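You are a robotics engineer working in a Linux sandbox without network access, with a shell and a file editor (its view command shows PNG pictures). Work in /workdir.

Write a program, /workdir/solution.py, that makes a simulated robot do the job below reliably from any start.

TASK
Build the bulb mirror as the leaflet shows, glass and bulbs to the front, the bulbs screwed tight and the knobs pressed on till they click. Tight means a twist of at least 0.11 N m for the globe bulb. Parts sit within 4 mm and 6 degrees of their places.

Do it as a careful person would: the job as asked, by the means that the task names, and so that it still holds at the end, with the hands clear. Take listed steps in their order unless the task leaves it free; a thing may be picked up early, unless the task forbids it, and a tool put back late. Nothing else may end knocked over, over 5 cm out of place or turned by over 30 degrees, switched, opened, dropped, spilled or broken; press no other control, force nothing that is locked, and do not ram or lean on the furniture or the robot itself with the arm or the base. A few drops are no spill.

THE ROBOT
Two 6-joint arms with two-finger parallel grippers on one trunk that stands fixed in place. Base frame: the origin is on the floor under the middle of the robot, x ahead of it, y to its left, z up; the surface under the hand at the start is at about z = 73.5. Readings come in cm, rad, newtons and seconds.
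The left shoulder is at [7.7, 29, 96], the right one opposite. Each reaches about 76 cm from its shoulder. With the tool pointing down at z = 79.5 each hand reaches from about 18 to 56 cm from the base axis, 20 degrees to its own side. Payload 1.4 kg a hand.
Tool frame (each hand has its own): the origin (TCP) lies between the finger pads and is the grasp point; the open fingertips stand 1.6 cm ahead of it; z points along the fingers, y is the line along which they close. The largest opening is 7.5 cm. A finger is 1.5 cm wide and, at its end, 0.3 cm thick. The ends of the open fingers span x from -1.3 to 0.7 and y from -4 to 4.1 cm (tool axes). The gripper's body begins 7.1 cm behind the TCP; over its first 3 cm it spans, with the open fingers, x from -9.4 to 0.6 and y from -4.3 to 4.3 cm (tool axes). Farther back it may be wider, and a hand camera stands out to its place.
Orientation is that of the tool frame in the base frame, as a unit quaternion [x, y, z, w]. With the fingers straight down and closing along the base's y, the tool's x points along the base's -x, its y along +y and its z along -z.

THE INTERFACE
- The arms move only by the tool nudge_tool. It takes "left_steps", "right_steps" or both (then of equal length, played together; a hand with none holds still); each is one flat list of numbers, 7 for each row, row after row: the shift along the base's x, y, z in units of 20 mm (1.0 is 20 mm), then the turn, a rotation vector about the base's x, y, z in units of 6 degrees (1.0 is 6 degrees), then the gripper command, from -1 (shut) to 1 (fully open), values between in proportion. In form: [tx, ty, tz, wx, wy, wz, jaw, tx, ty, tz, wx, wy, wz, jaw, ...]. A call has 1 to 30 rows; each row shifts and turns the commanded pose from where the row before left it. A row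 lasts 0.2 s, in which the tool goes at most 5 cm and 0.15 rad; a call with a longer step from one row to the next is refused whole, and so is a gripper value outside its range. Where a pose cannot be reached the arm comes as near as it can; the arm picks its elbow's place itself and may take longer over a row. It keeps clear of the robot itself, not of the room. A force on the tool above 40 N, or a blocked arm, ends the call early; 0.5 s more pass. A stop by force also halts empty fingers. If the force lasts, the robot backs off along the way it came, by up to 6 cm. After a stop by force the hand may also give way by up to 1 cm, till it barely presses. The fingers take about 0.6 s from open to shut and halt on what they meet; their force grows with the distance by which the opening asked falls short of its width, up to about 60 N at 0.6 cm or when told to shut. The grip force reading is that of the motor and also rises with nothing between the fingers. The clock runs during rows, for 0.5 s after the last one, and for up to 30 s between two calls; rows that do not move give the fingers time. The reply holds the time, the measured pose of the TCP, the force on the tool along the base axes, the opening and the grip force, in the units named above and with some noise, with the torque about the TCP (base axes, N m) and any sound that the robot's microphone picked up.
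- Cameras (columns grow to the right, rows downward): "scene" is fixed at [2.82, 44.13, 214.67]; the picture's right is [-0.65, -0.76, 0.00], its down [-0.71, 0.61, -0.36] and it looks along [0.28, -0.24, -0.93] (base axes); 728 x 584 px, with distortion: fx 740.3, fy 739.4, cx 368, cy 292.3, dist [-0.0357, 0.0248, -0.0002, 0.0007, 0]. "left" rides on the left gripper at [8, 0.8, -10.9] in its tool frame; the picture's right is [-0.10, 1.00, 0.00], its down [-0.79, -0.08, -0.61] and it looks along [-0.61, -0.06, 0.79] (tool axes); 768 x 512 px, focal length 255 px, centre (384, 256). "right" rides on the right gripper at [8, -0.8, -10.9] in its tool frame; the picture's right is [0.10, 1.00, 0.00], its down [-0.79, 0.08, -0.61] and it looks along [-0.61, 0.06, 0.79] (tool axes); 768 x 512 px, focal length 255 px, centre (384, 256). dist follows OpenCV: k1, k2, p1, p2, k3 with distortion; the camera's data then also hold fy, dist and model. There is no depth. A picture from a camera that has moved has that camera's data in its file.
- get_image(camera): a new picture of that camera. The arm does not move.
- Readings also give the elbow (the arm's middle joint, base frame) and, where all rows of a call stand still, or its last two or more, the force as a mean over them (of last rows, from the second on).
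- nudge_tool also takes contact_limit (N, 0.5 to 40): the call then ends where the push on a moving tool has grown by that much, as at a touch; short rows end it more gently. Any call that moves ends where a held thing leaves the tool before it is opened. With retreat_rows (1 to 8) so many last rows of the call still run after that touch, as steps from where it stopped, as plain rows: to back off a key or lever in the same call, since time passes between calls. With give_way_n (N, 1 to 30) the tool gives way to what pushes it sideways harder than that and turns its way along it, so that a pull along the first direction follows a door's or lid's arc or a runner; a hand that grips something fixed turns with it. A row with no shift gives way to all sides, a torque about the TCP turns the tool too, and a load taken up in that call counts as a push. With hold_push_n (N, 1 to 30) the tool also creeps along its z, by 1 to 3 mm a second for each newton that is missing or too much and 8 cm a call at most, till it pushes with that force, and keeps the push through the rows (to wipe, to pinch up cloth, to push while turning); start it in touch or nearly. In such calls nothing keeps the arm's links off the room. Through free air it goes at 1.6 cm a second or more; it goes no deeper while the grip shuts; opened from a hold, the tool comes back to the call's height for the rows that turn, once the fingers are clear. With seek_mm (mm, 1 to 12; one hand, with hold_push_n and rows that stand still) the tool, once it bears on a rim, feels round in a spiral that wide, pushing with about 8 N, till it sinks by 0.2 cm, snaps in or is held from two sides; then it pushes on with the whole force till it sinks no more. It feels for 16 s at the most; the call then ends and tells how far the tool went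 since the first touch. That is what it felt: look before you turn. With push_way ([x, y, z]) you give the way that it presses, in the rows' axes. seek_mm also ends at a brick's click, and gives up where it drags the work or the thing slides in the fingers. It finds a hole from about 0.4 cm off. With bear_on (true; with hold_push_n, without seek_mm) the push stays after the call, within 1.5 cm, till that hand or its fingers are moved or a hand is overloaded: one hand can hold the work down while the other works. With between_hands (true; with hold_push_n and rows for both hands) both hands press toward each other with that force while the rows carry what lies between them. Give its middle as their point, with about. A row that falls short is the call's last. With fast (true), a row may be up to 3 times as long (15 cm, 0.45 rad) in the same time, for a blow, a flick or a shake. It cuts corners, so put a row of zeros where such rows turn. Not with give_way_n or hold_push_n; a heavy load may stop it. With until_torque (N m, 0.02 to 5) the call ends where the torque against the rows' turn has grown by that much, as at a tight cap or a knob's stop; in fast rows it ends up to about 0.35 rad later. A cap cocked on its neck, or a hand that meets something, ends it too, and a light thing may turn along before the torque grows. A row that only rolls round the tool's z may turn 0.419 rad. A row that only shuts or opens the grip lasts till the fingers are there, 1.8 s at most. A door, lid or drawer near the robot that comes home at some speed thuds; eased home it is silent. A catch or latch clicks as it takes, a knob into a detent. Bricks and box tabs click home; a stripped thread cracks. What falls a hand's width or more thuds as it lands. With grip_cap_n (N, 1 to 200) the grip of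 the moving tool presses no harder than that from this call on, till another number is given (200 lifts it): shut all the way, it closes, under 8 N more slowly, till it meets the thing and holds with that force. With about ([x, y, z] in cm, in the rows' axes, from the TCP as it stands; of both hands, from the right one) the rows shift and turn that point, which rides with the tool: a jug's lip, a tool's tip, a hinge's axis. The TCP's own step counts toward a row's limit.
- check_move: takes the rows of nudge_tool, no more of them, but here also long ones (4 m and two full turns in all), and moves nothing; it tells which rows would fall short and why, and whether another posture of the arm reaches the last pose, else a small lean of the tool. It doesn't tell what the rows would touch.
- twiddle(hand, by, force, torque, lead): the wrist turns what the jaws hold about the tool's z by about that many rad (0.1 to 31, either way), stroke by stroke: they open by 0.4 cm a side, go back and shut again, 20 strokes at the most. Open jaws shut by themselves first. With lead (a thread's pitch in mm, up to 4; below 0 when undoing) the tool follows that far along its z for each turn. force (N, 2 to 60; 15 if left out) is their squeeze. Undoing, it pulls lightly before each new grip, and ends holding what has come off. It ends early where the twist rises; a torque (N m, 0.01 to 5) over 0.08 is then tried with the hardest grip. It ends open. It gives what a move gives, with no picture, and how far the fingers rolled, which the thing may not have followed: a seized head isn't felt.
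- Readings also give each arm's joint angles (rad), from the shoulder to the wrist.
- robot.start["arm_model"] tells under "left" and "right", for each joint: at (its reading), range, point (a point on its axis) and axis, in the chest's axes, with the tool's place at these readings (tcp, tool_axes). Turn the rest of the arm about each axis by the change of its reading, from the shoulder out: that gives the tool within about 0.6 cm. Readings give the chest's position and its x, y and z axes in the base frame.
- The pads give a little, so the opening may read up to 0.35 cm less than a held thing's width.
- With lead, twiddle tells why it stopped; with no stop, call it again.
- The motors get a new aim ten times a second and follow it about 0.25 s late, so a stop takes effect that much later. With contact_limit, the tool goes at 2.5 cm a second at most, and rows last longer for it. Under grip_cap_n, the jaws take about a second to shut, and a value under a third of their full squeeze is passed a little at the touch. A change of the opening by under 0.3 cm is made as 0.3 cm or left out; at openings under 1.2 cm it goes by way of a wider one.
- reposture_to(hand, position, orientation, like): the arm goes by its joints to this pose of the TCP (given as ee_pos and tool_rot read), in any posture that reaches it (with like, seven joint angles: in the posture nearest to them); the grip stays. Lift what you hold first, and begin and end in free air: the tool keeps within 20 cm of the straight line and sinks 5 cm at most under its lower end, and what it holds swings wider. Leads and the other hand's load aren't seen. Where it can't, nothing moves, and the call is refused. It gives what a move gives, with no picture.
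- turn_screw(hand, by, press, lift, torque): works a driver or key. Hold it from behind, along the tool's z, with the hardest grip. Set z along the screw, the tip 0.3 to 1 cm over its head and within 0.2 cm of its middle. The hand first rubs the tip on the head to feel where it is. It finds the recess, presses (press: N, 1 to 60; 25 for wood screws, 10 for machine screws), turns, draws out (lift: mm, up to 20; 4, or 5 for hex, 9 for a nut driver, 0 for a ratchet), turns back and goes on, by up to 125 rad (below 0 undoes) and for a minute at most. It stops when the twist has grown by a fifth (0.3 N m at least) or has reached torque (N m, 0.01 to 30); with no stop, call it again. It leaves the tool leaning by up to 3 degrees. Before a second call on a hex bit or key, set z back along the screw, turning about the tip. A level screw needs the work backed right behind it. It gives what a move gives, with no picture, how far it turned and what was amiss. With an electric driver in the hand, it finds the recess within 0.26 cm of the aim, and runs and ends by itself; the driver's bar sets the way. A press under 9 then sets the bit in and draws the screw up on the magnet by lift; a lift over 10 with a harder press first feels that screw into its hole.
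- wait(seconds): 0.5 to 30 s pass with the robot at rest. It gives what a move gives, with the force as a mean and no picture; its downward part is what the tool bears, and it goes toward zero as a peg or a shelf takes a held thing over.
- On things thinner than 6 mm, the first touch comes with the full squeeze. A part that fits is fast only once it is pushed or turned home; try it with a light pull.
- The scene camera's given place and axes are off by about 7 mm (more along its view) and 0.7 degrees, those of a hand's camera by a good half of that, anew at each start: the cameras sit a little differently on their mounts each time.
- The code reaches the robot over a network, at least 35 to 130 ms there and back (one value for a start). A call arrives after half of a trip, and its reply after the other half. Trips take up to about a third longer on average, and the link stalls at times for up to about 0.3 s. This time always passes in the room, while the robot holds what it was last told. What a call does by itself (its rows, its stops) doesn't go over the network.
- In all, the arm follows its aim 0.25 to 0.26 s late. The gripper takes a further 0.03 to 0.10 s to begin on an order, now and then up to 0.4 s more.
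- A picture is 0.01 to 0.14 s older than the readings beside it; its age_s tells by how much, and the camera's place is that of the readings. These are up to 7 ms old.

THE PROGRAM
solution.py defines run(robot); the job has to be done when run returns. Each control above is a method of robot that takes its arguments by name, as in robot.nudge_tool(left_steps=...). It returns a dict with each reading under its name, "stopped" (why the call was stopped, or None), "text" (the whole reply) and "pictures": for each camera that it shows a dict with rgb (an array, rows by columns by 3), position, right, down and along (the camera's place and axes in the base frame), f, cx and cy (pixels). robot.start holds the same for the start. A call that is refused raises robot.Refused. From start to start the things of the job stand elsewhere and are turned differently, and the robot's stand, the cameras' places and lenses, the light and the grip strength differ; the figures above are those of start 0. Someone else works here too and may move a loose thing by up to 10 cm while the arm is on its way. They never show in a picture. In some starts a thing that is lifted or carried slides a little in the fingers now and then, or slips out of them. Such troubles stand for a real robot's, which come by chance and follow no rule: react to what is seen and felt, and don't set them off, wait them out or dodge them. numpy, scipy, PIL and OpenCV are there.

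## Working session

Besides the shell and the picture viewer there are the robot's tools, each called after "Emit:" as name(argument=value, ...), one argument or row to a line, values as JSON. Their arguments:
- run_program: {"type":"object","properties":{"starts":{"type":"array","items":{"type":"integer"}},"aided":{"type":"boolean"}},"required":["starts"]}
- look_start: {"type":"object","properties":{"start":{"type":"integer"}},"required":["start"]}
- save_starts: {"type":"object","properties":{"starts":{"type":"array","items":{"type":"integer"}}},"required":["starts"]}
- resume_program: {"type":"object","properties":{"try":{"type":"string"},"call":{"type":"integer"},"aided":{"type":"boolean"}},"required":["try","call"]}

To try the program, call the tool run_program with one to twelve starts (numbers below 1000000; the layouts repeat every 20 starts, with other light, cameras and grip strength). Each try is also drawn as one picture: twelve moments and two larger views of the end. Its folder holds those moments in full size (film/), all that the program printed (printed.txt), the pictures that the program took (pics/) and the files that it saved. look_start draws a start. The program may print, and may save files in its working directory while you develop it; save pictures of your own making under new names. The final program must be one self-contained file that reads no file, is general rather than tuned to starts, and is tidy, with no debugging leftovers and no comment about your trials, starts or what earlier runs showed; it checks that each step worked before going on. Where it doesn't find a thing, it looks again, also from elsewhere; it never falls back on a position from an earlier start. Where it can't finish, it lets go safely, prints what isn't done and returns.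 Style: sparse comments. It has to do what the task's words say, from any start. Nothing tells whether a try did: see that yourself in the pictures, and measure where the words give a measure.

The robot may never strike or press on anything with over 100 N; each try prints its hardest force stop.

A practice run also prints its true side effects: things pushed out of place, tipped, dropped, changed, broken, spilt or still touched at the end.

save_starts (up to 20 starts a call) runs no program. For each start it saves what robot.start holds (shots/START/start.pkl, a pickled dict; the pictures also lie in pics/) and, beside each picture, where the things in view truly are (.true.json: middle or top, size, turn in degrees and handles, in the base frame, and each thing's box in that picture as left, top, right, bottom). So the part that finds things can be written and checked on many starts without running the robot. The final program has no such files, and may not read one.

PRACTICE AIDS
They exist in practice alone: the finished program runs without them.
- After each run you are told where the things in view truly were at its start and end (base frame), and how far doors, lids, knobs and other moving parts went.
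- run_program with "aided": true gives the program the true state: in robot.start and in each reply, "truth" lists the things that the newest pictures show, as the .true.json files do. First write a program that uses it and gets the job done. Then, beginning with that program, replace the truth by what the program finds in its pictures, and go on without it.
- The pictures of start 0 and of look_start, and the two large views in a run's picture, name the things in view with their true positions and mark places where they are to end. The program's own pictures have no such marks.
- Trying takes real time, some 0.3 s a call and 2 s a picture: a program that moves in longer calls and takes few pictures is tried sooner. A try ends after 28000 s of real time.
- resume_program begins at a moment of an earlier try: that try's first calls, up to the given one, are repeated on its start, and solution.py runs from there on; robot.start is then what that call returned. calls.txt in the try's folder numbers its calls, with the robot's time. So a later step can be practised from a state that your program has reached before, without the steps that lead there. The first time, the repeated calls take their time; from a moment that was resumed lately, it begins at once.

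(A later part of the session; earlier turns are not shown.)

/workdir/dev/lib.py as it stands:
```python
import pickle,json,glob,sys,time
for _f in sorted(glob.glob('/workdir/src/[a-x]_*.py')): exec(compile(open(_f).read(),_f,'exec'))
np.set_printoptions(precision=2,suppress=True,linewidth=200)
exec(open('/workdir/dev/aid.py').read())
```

```bash
cd /workdir; grep -B12 -A3 "released 7[67]. " runs/026_start40/printed.txt | cut -c1-190; echo; grep -B12 -A3 "released 87. " runs/026_start34/printed.txt | cut -c1-190; cat dev/ov.py
```

```text
press 762 d [0.03 0.03 1.27] [-0.  -0.1  0.2] sd [0.4 0.6 0.4] F [1.75 0.8  1.79] gap 3.72 0.0
press 763 d [ 0.06 -0.16  0.99] [0.  0.1 0.1] sd [0.5 0.6 0.5] F [1.95 1.   1.22] gap 3.72 -0.6
press 764 d [0.   0.01 0.63] [0.  0.1 0.1] sd [0.6 0.7 0.5] F [1.66 0.9  1.74] gap 3.75 -0.0
press 765 d [ 0.01 -0.    0.35] [ 0.1 -0.   0.2] sd [0.6 0.8 0.5] F [1.06 1.6  3.01] gap 3.72 1.2
press 766 d [0.03 0.02 0.08] [ 0.  -0.   0.2] sd [0.6 0.8 0.5] F [0.99 0.6  2.73] gap 3.72 1.0
press 767 d [-0.01  0.12 -0.07] [ 0.  -0.1  0.2] sd [0.7 0.8 0.5] F [1.03 1.5  2.65] gap 3.72 0.9
first 769 d [ 0.03  0.05 -0.29] [  -0.6   -0.2 -149.7] sd [0.9 1.3 0.6] F [-0.7   1.2   1.45] gap 3.72 149.9
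  look 771 r bu0.91/0/3 bu0.45/1/2 ba0.60/1/2 po0.53/2/1 kn0.93/1/1 pa0.92/2/2 po0.58/3/1 bu0.53/3/1 bu0.78/1/2 ra0.64/1/1
  look 772 l ra0.49/1/1 fr0.87/0/0 po0.86/1/1 fi0.74/1/1 bu0.75/1/1 pa0.23/0/1 bu0.75/1/3
started 772 d [ 0.04 -0.12  0.4 ] [  -0.2    3.3 -149.6] sd [0.7 1.7 0.7] F [-0.2  -0.29 -0.47] gap 3.72
  look 774 r bu0.41/0/0 ba0.54/1/2 po0.35/3/1 po0.38/1/1 kn0.92/1/1 pa0.89/2/2 bu0.25/0/1 ra0.38/2/1 bu0.22/5/2 bu0.43/2/7
  look 775 l fr0.84/0/0 po0.36/1/2 pa0.20/0/1 ra0.27/2/2 bu0.33/2/2 fi0.29/3/2 bu0.41/4/8
released 775 d [-0.   -0.    0.45] [ 0.  0. -0.] sd [0.8 0.8 2.5] F [-1.24 -0.27 -1.06] gap 5.04 0.0
  look 781 r ba0.74/1/3 kn0.86/1/2 bu0.45/6/3 kn0.89/1/1 pa0.84/1/2 po0.81/2/1 bu0.63/1/1 ra0.73/1/1
  look 784 l ra0.68/1/1 fi0.78/2/1 bu0.66/0/1 bu0.62/1/1 kn0.90/1/0 ba0.83/1/0 po0.63/1/0 kn0.89/0/0 bu0.63/1/0 pa0.75/0/1 bu0.75/1/0 po0.67/1/0 fr0.87/1/1 bu0.76/3/1 bu0.66/2/0 bu0.59/1/11
cap 0.56 0.1 [  0.8    0.4  -57.29]

checkpoint lined up 859 t 1620.8
press 860 d [0.06 0.14 1.08] [ 0.3 -0.2 -1. ] sd [0.4 0.5 0.4] F [0.87 0.1  1.42] gap 3.84 1.0
press 861 d [-0.   -0.05  0.85] [ 0.1 -0.2 -0.5] sd [0.5 0.5 0.4] F [-0.23  1.5   1.39] gap 3.84 1.0
press 862 d [ 0.01 -0.04  0.47] [ 0.1  0.2 -0.4] sd [0.5 0.5 0.4] F [1.48 1.1  1.12] gap 3.84 0.7
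press 863 d [-0.01  0.06  0.17] [ 0.   0.2 -0.2] sd [0.5 0.6 0.4] F [0.48 0.3  1.21] gap 3.84 0.8
press 864 d [-0.07  0.05 -0.08] [-0.1  0.1 -0.1] sd [0.6 0.6 0.4] F [1.93 2.71 3.83] gap 3.84 3.4
first 866 d [-0.03  0.1  -0.21] [  -0.6    0.5 -149.5] sd [0.9 1.  0.5] F [0.07 0.2  1.4 ] gap 3.84 149.4
  look 868 r bu0.79/0/2 bu0.63/2/1 bu0.53/1/0 ba0.70/1/2 po0.67/2/1 kn0.91/1/1 pa0.91/2/1 kn0.84/1/1 po0.68/2/1 bu0.70/1/1 bu0.48/0/1 bu0.83/1/1 ra0.74/2/1
  look 869 l ra0.53/2/1 po0.58/1/1 po0.76/1/1 fr0.89/0/0 fi0.53/1/1 fi0.76/0/1 bu0.50/2/1
started 869 d [ 0.04 -0.12  0.36] [   0.2    2.5 -149.7] sd [2.  1.9 0.6] F [ 0.09 -1.02  0.67] gap 3.84
  look 871 r bu0.55/0/0 ba0.59/1/2 bu0.62/1/0 po0.46/2/2 po0.34/3/1 kn0.91/1/1 kn0.81/1/1 pa0.89/1/1 bu0.36/1/2 bu0.28/2/1 ra0.35/3/1 bu0.09/1/2 bu0.49/2/7
  look 872 l po0.10/1/1 po0.08/1/1 fr0.89/0/0 ra0.13/3/1 fi0.24/1/2 bu0.28/2/2 fi0.14/1/2
released 872 d [ 0.49 -0.17  0.66] [ 2.3  6.9 -0. ] sd [0.7 0.4 0.8] F [-0.21 -0.61  0.59] gap 5.04 5.2
  look 878 r ba0.80/2/3 fr0.82/1/1 kn0.89/0/2 kn0.87/0/1 pa0.89/1/2 po0.77/1/1 bu0.48/2/3 bu0.67/1/1 bu0.70/0/1 ra0.78/1/1
  look 882 l ra0.68/1/2 fi0.75/1/1 fi0.89/0/0 bu0.77/1/1 bu0.37/4/10 po0.75/1/1 bu0.74/1/1 bu0.54/0/0
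cap 0.55 0.1 [ -4.88   2.61 -57.03]
exec(open('/workdir/dev/lib.py').read()); exec(open('/workdir/dev/dbg.py').read())
# ov.py run cols scale crop calls...
run=glob.glob(f'/workdir/runs/{sys.argv[1]}*')[0]; cols=int(sys.argv[2]); k=float(sys.argv[3]); crop=sys.argv[4]; ims=[]
for c in sys.argv[5:]:
    raw=c.endswith('r'); c=c.rstrip('r')
    b,arm,tr=load(f'{run}/p{int(c):04d}.pkl'); rgb=cv2.imread(f'{run}/p{int(c):04d}.jpg')[:,:,::-1].copy()
    v=View(arm,rgb); im=draw(b,v,k,[] if False else None) if not raw else cv2.resize(rgb[:,:,::-1],None,fx=k,fy=k,interpolation=cv2.INTER_CUBIC)
    if crop.startswith('c'):
        x,y,h=map(int,crop[1:].split(',')); x0,y0,x1,y1=x-h,y-h,x+h,y+h
    elif crop.startswith('t'):
        a=b.arms[0 if crop[1]=='l' else 1]; th=[t for t in b.things if t.parent is a]; p=(th[0].pose() if th else a.pose())[:3,3]
        x,y=project(arm.camera(),p)[0].astype(int); h=int(crop[2:]); x=np.clip(x,h,768-h); y=np.clip(y,h,512-h); x0,y0,x1,y1=x-h,y-h,x+h,y+h
    elif crop!='-': x0,y0,x1,y1=map(int,crop.split(','))
    if crop!='-': im=im[int(y0*k):int(y1*k),int(x0*k):int(x1*k)].copy()
    cv2.putText(im,c+arm.name[0],(4,14),0,0.5,(0,0,255),1); ims.append(im)
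tile(ims,cols)
```

```bash
cd /workdir; wc -l src/*.py; cat src/j_fit.py
```

```text
   200 src/a_geom.py
   225 src/b_shape.py
   331 src/c_see.py
   106 src/d_arm.py
   281 src/e_rig.py
   169 src/f_find.py
   209 src/g_grasp.py
   286 src/h_plan.py
   350 src/i_hands.py
   242 src/j_fit.py
   276 src/k_build.py
  2675 total


# ---------------------------------------------------------------- fitting parts

class Fitter(Hands):
    """Puts held parts into their seats."""

    def jostle(self, tipped=0.0):
        """Allows for the mirror having shifted a little under the hand, or tipped by some degrees."""
        parts, lean = [t for t in self.mirror() if t is not self.base], spread(0, (tipped, 0, 0))
        self.belief.loosen(self.base, spread((0.08, 0.08, 0), (0, 0, 0.4)))
        self.belief.loosen(self.base, lean, self.base.local @ move(0, 6, 0))
        self.belief.loosen_together([t for t in parts if t.kind != 'knob'], lean, move(0, POCKET_Y, 2))
        for thing in parts:
            self.belief.loosen(thing, spread((0.02, 0.02, 0.01), 0.1))

    def orient(self, arm, seat, thing):
        """Picks the best of the alike ways for a held part to sit; gives the degrees that a bulb can then be turned."""
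        ease = self.rate_seat(arm, seat, grasp=inv(thing.local))
        if ease.max() < 0:
            ease = self.rate_seat(arm, seat)[:, [norm((seat.how.grasps - inv(thing.local)).reshape(-1, 16)).argmin()]]
        length, end = (v[0] for v in longest_run(ease > 0))
        if length < (4 if thing.kind == 'bulb' else 1):
            raise NoPlan(f'the {thing.kind} cannot be fitted as it is held')
        spare = max(length - 11, 0) // 2
        self.belief.respin(thing, inv(seat.how.twins[end - spare if thing.kind == 'bulb' else ease.argmax()]))
        return 15 * min(length - 1, 10)

    def cap_seen(self, bulb):
        """Whether the newest picture shows the neck and cap of a bulb where they are believed to be."""
        found = self.belief.match(self.view, bulb, -1.7)
        self.note('cap', found and round(found.score, 2), found and round(found.surprise, 1), bulb.local[:3, 2] / DEG)
        return bool(found and found.score > 0.42 and found.surprise < 3)

    def show(self, arm, bulb):
        """Rolls a bulb before the other hand's camera, to see how it leans in the fingers."""
        viewer, rng, count = self.other(arm), self.belief.rng, 700
        poses = tool(rng.uniform((26, -10, 92), (42, 14, 108), (count, 3)), -arm.side * rng.uniform(10, 70, count),
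                     rng.uniform(20, 80, count), rng.uniform(-180, 180, count))
        q = arm.solve(poses[:, None] @ bulb.local @ rz([-55, 0, 55]) @ inv(bulb.local))
        q = q[joint_room(q).min(1) > 10]
        free = self.clearance(arm, q, self.obstacles(arm, other_arm=False), load=(bulb, bulb.local))
        q = q[free.reshape(-1, 3).min(1) > 3.5]
        for rolls in q[np.argsort(abs(q[:, 0] - arm.q).max(1) + rng.normal(0, 0.15, len(q)))[:4]]:
            self.travel(arm, arm.pose(rolls[0]))
            T = bulb.pose()
            if not self.watch(viewer, around(T, 2, (-5, -2.5)), rolls, (11, 17), lambda u: -4 * abs(u @ T[:3, 2] + 0.15)):
                continue
            self.belief.loosen(bulb, spread(0.06, (8, 8, 8)), EYE)
            shown = []
            for roll in rolls:
                if shown:
                    self.go(arm, roll)
                shown.append(self.spot(viewer, bulb) and self.cap_seen(bulb))
            if shown[-1] and sum(shown) > 1:
                return
        raise Failed('the cap of a bulb cannot be seen')

    def line_up(self, arm, seat, thing):
        """Holds a part just clear of its seat and squares it up in the pictures of both hands; gives the onlooker."""
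        how, viewer = seat.how, self.other(arm)
        host = seat.hosts[0].thing if seat.hosts else self.base
        slipped = spread((0.06, 0.01, 0.06), (0.2, 1, 0.2))

        def at(height):
            return self.seat_pose(seat) @ move(0, 0, how.stroke + height)

        self.travel(arm, at(2.0) @ inv(thing.local))
        self.belief.loosen(thing, slipped, EYE)
        self.spot(arm, thing)
        seen = self.mirror_seen()
        sweep = arm.solve(at(np.linspace(-how.stroke, 2, 4)) @ inv(thing.local))
        sweep = [*sweep, arm.solve(at(-how.stroke) @ inv(thing.local) @ move(0, 0, -4))]
        if thing.kind == 'bulb':
            sweep += list(arm.solve(at(0) @ rz(-np.arange(30, 151, 30)) @ inv(thing.local)))
        sweep = [q for q in sweep if joint_room(q) > 0]
        keys = how.keys if thing.kind in ('pane', 'rail') else how.keys.mean(0)[None]
        self.carry_to(arm, thing, at(1.2))
        for key in keys[np.argsort(-norm(apply(at(0), keys) - viewer.shoulder[:3, 3]))]:
            R = at(0)[:3, :3]
            doubt = R.T @ self.belief.doubt(thing, host, apply(at(0), key)) @ R
            weak = R[:, :2] @ np.linalg.eigh(doubt[:2, :2])[1][:, 1]
            slope = 0.5 if thing.kind in ('post', 'pane') else 0.15
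            points = around(at(0) @ move(key), 1.5 if thing.kind == 'bulb' else 2.2, (0.2, 1.6))
            watching = self.watch(viewer, points, sweep, rate=lambda u: -2.5 * abs(u @ R[:, 2] - slope) - 1.5 * abs(u @ weak))
            if watching:
                self.spot(viewer, thing)
                seen = self.mirror_seen() or seen
            self.note('seen', arm, thing, self.seat_pose(seat))
        if not seen:
            raise Lost(self.base)
        if not watching:
            self.make_way(viewer, sweep)
        self.carry_to(arm, thing, at(0.7))
        self.look(arm)
        if watching:
            self.spot(viewer, thing)
        for _ in range(4):
            self.carry_to(arm, thing, at(0.3))
            self.note('near', arm, thing, self.seat_pose(seat))
            if self.miss(thing, self.seat_pose(seat))[0] < (0.13 if thing.kind in SMALL else 0.1):
                break
        return viewer if watching else arm

    def swing(self, arm, hub, degrees, feed=0.0, **options):
        """Turns the hand about a hub's z, following the thread; gives the degrees made and whether it got there."""
        arm.anchor()
        before, a = arm.pose(), np.linspace(0, degrees, int(abs(degrees) / 2) + 2)[1:]
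        advance = move(0, 0, a / 360 * PITCH - feed * np.minimum(abs(a) / 15, 1))
        through = self.trace(arm, hub @ rz(a) @ advance @ inv(hub) @ before, **options)
        return abs(difference(arm.pose(), before)[3:] @ hub[:3, 2]) / DEG, through

    def hub(self, seat, bulb):
        return frame(self.seat_pose(seat)[:3, :3], bulb.pose()[:3, 3])

    def start_thread(self, arm, seat, bulb, viewer, span):
        """Feeds a bulb up to the thread and gives it a first stroke; tells whether that went as it should."""
        start = TURNS * PITCH
        felt = self.press(arm, bulb, lambda: self.seat_pose(seat), 2.8, floor=start - 0.5)
        if any(height > start + 0.22 and push > 6.2 - 4 * height for height, push in felt):
            self.relax(arm)
            return False
        hub = self.hub(seat, bulb)
        angle, _ = self.swing(arm, hub, -span, speed=2.5, until_torque=0.3)
        self.note('first', arm, bulb, self.seat_pose(seat), angle)
        if angle > 40:
            arm.anchor()
            self.line(arm, move(hub[:3, 2] * np.clip(arm.force @ hub[:3, 2] / 12, 0, 0.35)) @ arm.pose())
            self.belief.loosen(bulb, spread((0.08, 0.02, 0.08), (2.5, 2.5, 0)), bulb.local)
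            self.jostle(0.6)
            for eye in dict.fromkeys((arm, viewer)):
                self.look(eye)
            self.note('started', arm, bulb, self.seat_pose(seat))
            aside, height = self.miss(bulb, self.seat_pose(seat))
            if aside < 0.6 and height < start + 0.25:
                return True
        self.swing(arm, hub, angle + 10, speed=2.5)
        return False

    def has_caught(self, arm, seat, bulb, viewer):
        """Whether a bulb that has just been let go stays straight."""
        self.jostle(0.4)
        self.belief.loosen(bulb, spread((0, 0, 0.15), (5, 5, 0)), bulb.local @ PIVOT)
        seen = [self.sighted(self.look(eye), bulb) for eye in dict.fromkeys((arm, viewer))]
        sag = norm(apply(inv(self.seat_pose(seat)), bulb.pose()[:3, 3])[:2])
        self.note('released', arm, bulb, self.seat_pose(seat), sag * 10)
        return any(seen) and sag < 0.3

    def screw_in(self, arm, seat, bulb, viewer, span):
        """Turns a bulb in until the twist has stopped strokes running; gives False, holding it, if it never caught."""
        if not self.start_thread(arm, seat, bulb, viewer, span):
            return False
        grasp, turned, stops = frame(inv(bulb.local)[:3, :3], np.zeros(3)), span, 0
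        self.fix(seat, bulb, (TURNS - span / 360) * PITCH)
        self.grip(arm, 2 * BULB_RADIUS + 1.0)
        if not self.has_caught(arm, seat, bulb, viewer):
            self.step(arm, frame(arm.pose()[:3, :3], bulb.pose()[:3, 3]))
            self.clasp(arm, bulb, 2 * BULB_RADIUS)
            self.swing(arm, self.hub(seat, bulb), span + 10, speed=2.5)
            seat.thing = None
            return False
        for stroke in range(26):
            hub = self.hub(seat, bulb)
            now = heading((inv(hub) @ arm.pose() @ inv(grasp))[:3, 0])
            arm.anchor()
            self.trace(arm, hub @ rz(np.linspace(now, 0, int(abs(now) / 2) + 3)[1:]) @ grasp, 3.6)
            if stroke < 2 or norm(arm.force) > 4:
                self.sighted(self.look(arm), bulb, [(bulb, spread(0.15, 0.2))])
            hub = self.hub(seat, bulb)
            if norm(difference(hub @ grasp, arm.pose())[:3]) > 0.17:
                self.step(arm, hub @ grasp)
            squeeze = GRIP['bulb'] + (12 if turned > 270 * TURNS else 0)
            if abs(self.grip(arm, 0, grip_cap_n=squeeze) - 2 * BULB_RADIUS) > 0.6:
                self.let_go(arm, 2 * BULB_RADIUS)
                raise Lost(bulb)
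            feed = 0.2 * (stroke == 0 or turned > 420 * TURNS)
            angle, through = self.swing(arm, hub, -span, feed, speed=1.5 if stops else 3.2, until_torque=0.2 + 0.04 * stops)
            self.note('stroke', stroke, round(angle), round(turned + angle), through, arm.force @ hub[:3, :3], arm.gap)
            advance = min(angle, max(360 * TURNS - turned, 0)) / 360 * PITCH
            bulb.local, turned = bulb.local @ move(0, 0, -advance), turned + angle
            stops = 0 if through else stops + 1 if angle < 45 else 1
            if stops >= (2 if turned > 320 * TURNS else 4):
                return True
            self.grip(arm, 2 * BULB_RADIUS + 1.0)
        self.flaws.append('a bulb does not get tight')
        return True

    def fix(self, seat, thing, height=0.0):
        home = inv(self.base.pose()) @ self.seat_pose(seat) @ move(0, 0, height)
        self.belief.put(thing, self.base, home, spread((0.04, 0.04, 0.15), (0.6, 0.6, 0.5)), home)
        seat.thing = thing

    def insert(self, arm, seat, thing, viewer, span):
        """Slides or screws a lined-up part home; tells whether it got there."""
        if thing.kind == 'bulb':
            return self.screw_in(arm, seat, thing, viewer, span)
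        self.press(arm, thing, lambda: self.seat_pose(seat), 4, 36 if thing.kind == 'knob' else 7)
        self.relax(arm)
        if thing.kind == 'knob':
            home = self.heard('snap', 'click')
        else:
            self.belief.loosen(thing, spread((0.15, 0.02, 0.15), (0.6, 2, 0.6)), EYE)
            self.jostle()
            self.spot(viewer, thing)
            home = self.miss(thing, self.seat_pose(seat))[1] < 0.4
        self.note('pressed', arm, thing, self.seat_pose(seat))
        if home:
            self.fix(seat, thing)
        return home

    def withdraw(self, arm, seat, thing):
        goal = self.seat_pose(seat)
        arm.anchor()
        self.line(arm, move(goal[:3, 2] * (seat.how.stroke + 2 - self.miss(thing, goal)[1])) @ arm.pose(), 0.8)
        self.belief.loosen(thing, spread((0.1, 0.02, 0.1), (1, 3, 1)), EYE)
        self.jostle(0.5 * (thing.kind == 'bulb'))
        self.spot(arm, thing)

    def fit(self, arm, seat, thing):
        """Puts a held part into its seat, lets go and sees that it stays."""
        for _ in range(4):
            if thing.kind == 'bulb':
                self.show(arm, thing)
            span = self.orient(arm, seat, thing)
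            viewer = self.line_up(arm, seat, thing)
            self.note('lined up')
            if self.insert(arm, seat, thing, viewer, span):
                break
            self.withdraw(arm, seat, thing)
        else:
            raise Failed(f'the {thing.kind} does not go in')
        self.let_go(arm, arm.gap + 0.1 + 0.2 * (thing.kind == 'bulb'))
        seat.done = True
        self.jostle(0.4 * (thing.kind == 'bulb'))
        if not any(self.in_seat(self.look(eye), seat) for eye in (arm, viewer)):
            raise Lost(thing)
        self.note('left', arm, thing, self.base.pose() @ seat.local)

    def in_seat(self, view, seat):
        thing = seat.thing
        seen = self.sighted(view, thing, [(thing, spread((0.1, 0.1, 0.5), 1), thing.local)])
        return seen and max(self.miss(thing, self.seat_pose(seat))) < 0.45
```

```bash
cd /workdir; cat src/k_build.py
```

```text
# ---------------------------------------------------------------- the job

OVERVIEWS = [(29, 36, 103, 5, 12, 0), (30, 12, 102, -25, 12, 0), (34, 24, 103, -10, 24, 0), (38, 14, 98, -25, 6, -45),
             (33, 46, 98, 20, 5, -30), (26, 28, 99, 0, 5, 0), (36, 40, 102, 10, 24, 20)]


class Builder(Fitter):
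    """Works through the leaflet."""

    def __init__(self, robot):
        super().__init__(robot)
        self.served, self.bumps = [], 0

    def overview(self):
        """Finds the trays and the base from high above."""
        large = [self.bulb_tray, self.base, self.frame_tray]
        self.hazards = [fixed_box((17, -100, 0), (150, 100, TABLE + 17.5)), fixed_box((55, -100, 0), (150, 100, 140))]
        for arm in self.belief.arms:
            self.look_at_fingers(View(arm, self.robot.start['pictures'][arm.name]['rgb']))
            self.park(arm)
        for k, (x, y, z, yaw, pitch, roll) in enumerate(OVERVIEWS):
            for arm in self.belief.arms:
                self.travel(arm, tool((x, y * arm.side + 4, z), yaw * arm.side, pitch, roll * arm.side))
                view = self.picture(arm)
                self.look_at_fingers(view)
                self.belief.observe(view)
                for thing in large:
                    if not thing.known and self.find(view, thing) and thing is self.bulb_tray:
                        self.unpack(view)
                self.note('overview', view)
            self.belief.soften(0.15)
            if k and all(thing.known for thing in large):
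                self.hazards = []
                return
        raise Failed(f'the {next(thing.kind for thing in large if not thing.known)} is nowhere to be seen')

    def unpack(self, view):
        """The bulbs and the pane come in holders on their tray."""
        self.belief.put(self.belief.add('pane'), self.bulb_tray, PANE_SLOT, spread((0.25, 0.1, 0.05), (0.7, 0.2, 0.3)))
        for nest in NESTS:
            bulb = self.belief.add('bulb')
            self.belief.put(bulb, self.bulb_tray, nest, spread(0.08, (1.5, 1.5, 0)), nest @ PIVOT)
        self.belief.observe(view, self.group(self.bulb_tray))

    def survey(self):
        """Finds all parts. The arms keep to the strip of table that the trays take up."""
        self.overview()
        (x, right, _), left = self.bulb_tray.pose()[:3, 3], self.frame_tray.pose()[1, 3]
        self.front_edge, self.middle = x - 17, (left + right) / 2
        self.area = np.array([(x - 18, right - 24), (x + 20, left + 22)])
        self.room = np.array([TABLE_BOX, fixed_box((0, -100, 0), (30, 100, 30), move(x + 20.5, 0, TABLE) @ ry(30)),
                              fixed_box((x + 28, -100, 105), (150, 100, 140))])
        for tray, kinds, spot in ((self.frame_tray, ('rail', 'post', 'post'), (0, 0, 0)),
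                                  (self.frame_tray, ('finial', 'finial'), (6, -10, 0)),
                                  (self.bulb_tray, ('knob', 'knob'), (0, -9, 0))):
            wanted = [self.belief.add(kind) for kind in kinds]
            for thing in wanted:
                thing.origin = tray.pose() @ move(spot)
            self.seek(wanted, wanted[0].origin[:3, 3], 30)
        for arm in self.belief.arms:
            self.look_over(arm, self.base, (22, 32))

    def seek(self, wanted, near, radius, height=6):
        """Searches the table for things, outward from a place and from ever new viewpoints."""
        cells = np.stack(grid(*[np.arange(a + 2, b, 3) for a, b in self.area.T], [TABLE + 3.5]), 1)
        reach = 8 if wanted[0].kind in SMALL else 13 if wanted[0].kind in HANDLING else 20
        need = np.exp(-norm(cells[:, :2] - near[:2]) / 10)
        self.hazards = [fixed_box((-radius, -radius, 0), (radius, radius, height), move(*near[:2], TABLE))]
        try:
            for _ in range(12):
                target = cells[need.argmax()] if reach < 15 else near + self.belief.rng.normal(0, (3, 3, 0))
                arm = min(self.free_arms(), key=lambda a: norm(a.shoulder[:3, 3] - target) + self.belief.rng.normal(0, 4))
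                self.watch(arm, cells[norm(cells - target) < reach], near=(14 + reach, 22 + reach), rate=lambda u: 2 * u[:, 2])
                view = self.look(arm)
                for thing in wanted:
                    if not thing.known and not self.find(view, thing):
                        break
                else:
                    return True
                uv, depth = project(view.arm.camera(), cells)
                need[(sample(view.mask, uv) == 0) & (depth > 0) & (depth < 35)] *= 0.3
                need[norm(cells - target) < 5] *= 0.5
            return False
        finally:
            self.hazards = []

    def back_off(self):
        """Opens the empty hands and draws them out of tight places."""
        for arm in self.free_arms():
            if arm.jaw < -0.9:
                self.grip(arm, arm.gap + 1.2)
            self.step_clear(arm, 2)

    def refind(self, thing, looks):
        """Looks for a thing where it was, then all round that place."""
        place, tall = thing.pose()[:3, 3], thing is self.base and self.seats[0].done
        arms = sorted(self.free_arms(), key=lambda arm: norm(arm.shoulder[:3, 3] - place))
        near = (16, 28) if thing.kind in HANDLING else (26, 36)
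        if thing.known and any(self.look_over(arms[k % len(arms)], thing, near) for k in range(looks)):
            return True
        thing.known = False
        if thing.kind in PATTERNS and self.seek([thing], place, *(22, 25) if tall else (14, 6)):
            return True
        if thing.kind not in HANDLING:
            thing.known, self.hazards = True, [fixed_box((-22, -22, 0), (22, 22, 25), move(*place[:2], TABLE))]
            raise Hopeless(f'the {thing.kind} cannot be found')
        return False

    def recover(self, thing, dropped):
        """Finds a thing again that was moved or has fallen."""
        seat = next((seat for seat in self.seats if seat.thing is thing), None)
        thing.known = not dropped
        self.back_off()
        if isinstance(thing.parent, Thing):
            self.refind(thing.parent, 1)
        found = self.refind(thing, 1 + bool(seat) + (thing.kind not in PATTERNS))
        if seat and not (found and thing.parent is self.base and seat.done and self.in_seat(self.view, seat)):
            seat.done, seat.thing = False, None
            if found and thing.parent:
                self.belief.put(thing, None, thing.pose(), spread(0.1, 1))
        if not found:
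            raise Failed(f'the {thing.kind} cannot be found')

    def move_tray(self, tray, goal):
        """Slides a tray straight along its length, with all that lies on it."""
        self.homes.setdefault(tray, tray.pose())
        for _ in range(2):
            start = level(tray.pose())
            shift = apply(inv(start), goal[:3, 3])[1]
            if abs(shift) > 1.0:
                self.load_trays()
                self.drag(tray, start @ move(0, np.linspace(0, shift, int(abs(shift) / 0.6) + 2), 0))

    def restore(self, tray):
        self.persist(lambda: self.move_tray(tray, self.homes[tray]), lambda: self.offset(tray) < 2.8, 3)

    def relocate(self, seat):
        """Moves the base to where the hands can work on it, clearing small parts out of its way."""
        way, served = self.choose_stand([s for s in self.seats[self.seats.index(seat):] if not s.done])
        self.note('stand', way[-1][:2, 3], heading(way[-1][:3, 1]), len(served))
        swept = [self.base.boxes(T) for T in way]
        for thing in self.loose('knob', 'finial') * (len(way) > 1):
            if room_for(thing.pose(), thing.shape.probes, np.vstack(swept)) < 0.8:
                arm = max(self.free_arms(), key=lambda a: (rate_picks(self, a, thing) - HANDLING[thing.kind].costs).max())
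                self.relay(arm, thing, avoid=swept)
        for slack in (0.3, 1.0, 1.2, 1.5, 2.0, 2.0) * (len(way) > 1):
            if self.seats[0].done:
                push = self.plan_push(way[-1])
                if push is None:
                    break
                self.shove(*push)
            elif norm(planar(inv(self.base.pose()) @ way[-1])) > 1.3 * slack:
                rest = self.drag_way(way[-1], [])
                if rest is None:
                    break
                self.drag(self.base, rest)
        self.served = served

    def fill(self, seat):
        """Does one step of the leaflet, from whatever state the last attempt has left."""
        for arm in self.belief.arms:
            if self.held(arm):
                try:
                    return self.fit(arm, seat, self.held(arm))
                except NoPlan:
                    self.put_back(arm)
        if not self.loose(seat.kind):
            thing = next((t for t in self.belief.things if t.kind == seat.kind and not t.known), None)
            if thing is None or thing.kind not in PATTERNS or not self.seek([thing], thing.origin[:3, 3], 14):
                raise Missing(f'a {seat.kind} is missing')
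        self.load_trays()
        choice = self.choose_part(seat) if seat in self.served else None
        for _ in range(2):
            if choice is None:
                self.relocate(seat)
                choice = self.choose_part(seat)
        if choice is None:
            raise NoPlan(f'no hand can fit the {seat.kind}')
        thing, arm, merit = choice
        self.note('seat', self.seats.index(seat), seat.kind, arm.name)
        if pull := self.tray_pull(thing, arm, merit):
            self.move_tray(thing.parent, thing.parent.pose() @ move(0, -pull, 0))
        self.fetch(arm, thing, merit)
        self.note('fetched')
        self.fit(arm, seat, thing)

    def put_back(self, arm):
        """Lays a held part down where it came from, or on a free spot."""
        thing, rng = self.held(arm), self.belief.rng
        how, poses = HANDLING[thing.kind], [thing.origin]
        if thing.kind not in ('pane', 'bulb'):
            spots = np.c_[rng.uniform(self.area[0] + 4, self.area[1] - 4, (300, 2)), np.zeros(300)]
            spots[:, 2] = self.floor_at(spots)
            poses += list(move(spots) @ rz(rng.uniform(0, 360, 300)) @ PATTERNS[thing.kind][0].rests[0])
        boxes = self.obstacles(arm, other_arm=False)
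        free = room_for(move(Z * 0.5) @ np.array(poses), thing.shape.probes, boxes) > 0.3
        poses = (np.array(poses)[free | (np.arange(len(poses)) == 0)][:, None] @ how.twins).reshape(-1, 4, 4)
        T = poses @ inv(thing.local)
        ease = comfort(self, arm, stack(T, move(Z * 2.5) @ T, T @ move(0, 0, -3.5)), boxes, arm.gap + 1.2)
        if ease.max() < 0:
            raise NoPlan(f'there is no place to put the {thing.kind} down')
        self.put_down(arm, thing, poses[(ease > 0).argmax()])

    def persist(self, task, done, tries=7):
        """Repeats a task, dealing with what went wrong, until it is done."""
        lost = None
        for _ in range(tries):
            try:
                if lost:
                    thing, dropped, lost = lost.thing, lost.dropped, None
                    self.recover(thing, dropped)
                if not done():
                    task()
            except Lost as trouble:
                lost = trouble
                self.note('trouble', trouble)
            except Bumped as trouble:
                lost, self.bumps = Lost(self.base), self.bumps + 1
                self.note('trouble', trouble)
                if self.bumps > 2:
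                    raise Hopeless('the arms keep meeting things') from trouble
            except Missing as trouble:
                self.note('trouble', trouble)
                return False
            except Failed as trouble:
                self.note('trouble', trouble)
                self.back_off()
            if done() and not lost:
                return True
        return False

    def inspect(self):
        """Looks the finished mirror over; raises Lost for a part that isn't in its place."""
        unseen = [seat for seat in self.seats if seat.done]
        for k in range(6):
            if k > 1 and not unseen:
                return
            arm = self.belief.arms[k % 2]
            points = [apply(self.seat_pose(s), Z * (1 if s.kind in SMALL else 2)) for s in unseen or self.seats]
            front = -self.base.pose()[:3, 1]
            self.watch(arm, np.array(points) + 2.5 * front, near=(22, 32), rate=lambda u: u @ front)
            view = self.look(arm)
            unseen = [seat for seat in unseen if not self.in_seat(view, seat)]
        if unseen:
            raise Lost(unseen[0].thing)

    def build(self):
        self.survey()
        self.note('surveyed')
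        self.assemble()

    def assemble(self):
        for _ in range(2):
            for seat in self.seats:
                if not self.persist(lambda: self.fill(seat), lambda: seat.done) and seat.kind not in SMALL:
                    return
                if seat.kind in ('pane', 'rail'):
                    self.restore(self.bulb_tray if seat.kind == 'pane' else self.frame_tray)
                self.note('done')
            self.persist(self.inspect, lambda: False, 1)
            if all(seat.done for seat in self.seats):
                return

    def stand_down(self):
        """Puts down what is held and takes the hands clear."""
        for arm in self.belief.arms:
            self.persist(lambda: self.put_back(arm), lambda: not self.held(arm), 2)
        for tray in self.trays:
            self.restore(tray)
        for arm in self.free_arms():
            try:
                self.park(arm)
            except Failed:
                self.back_off()
```

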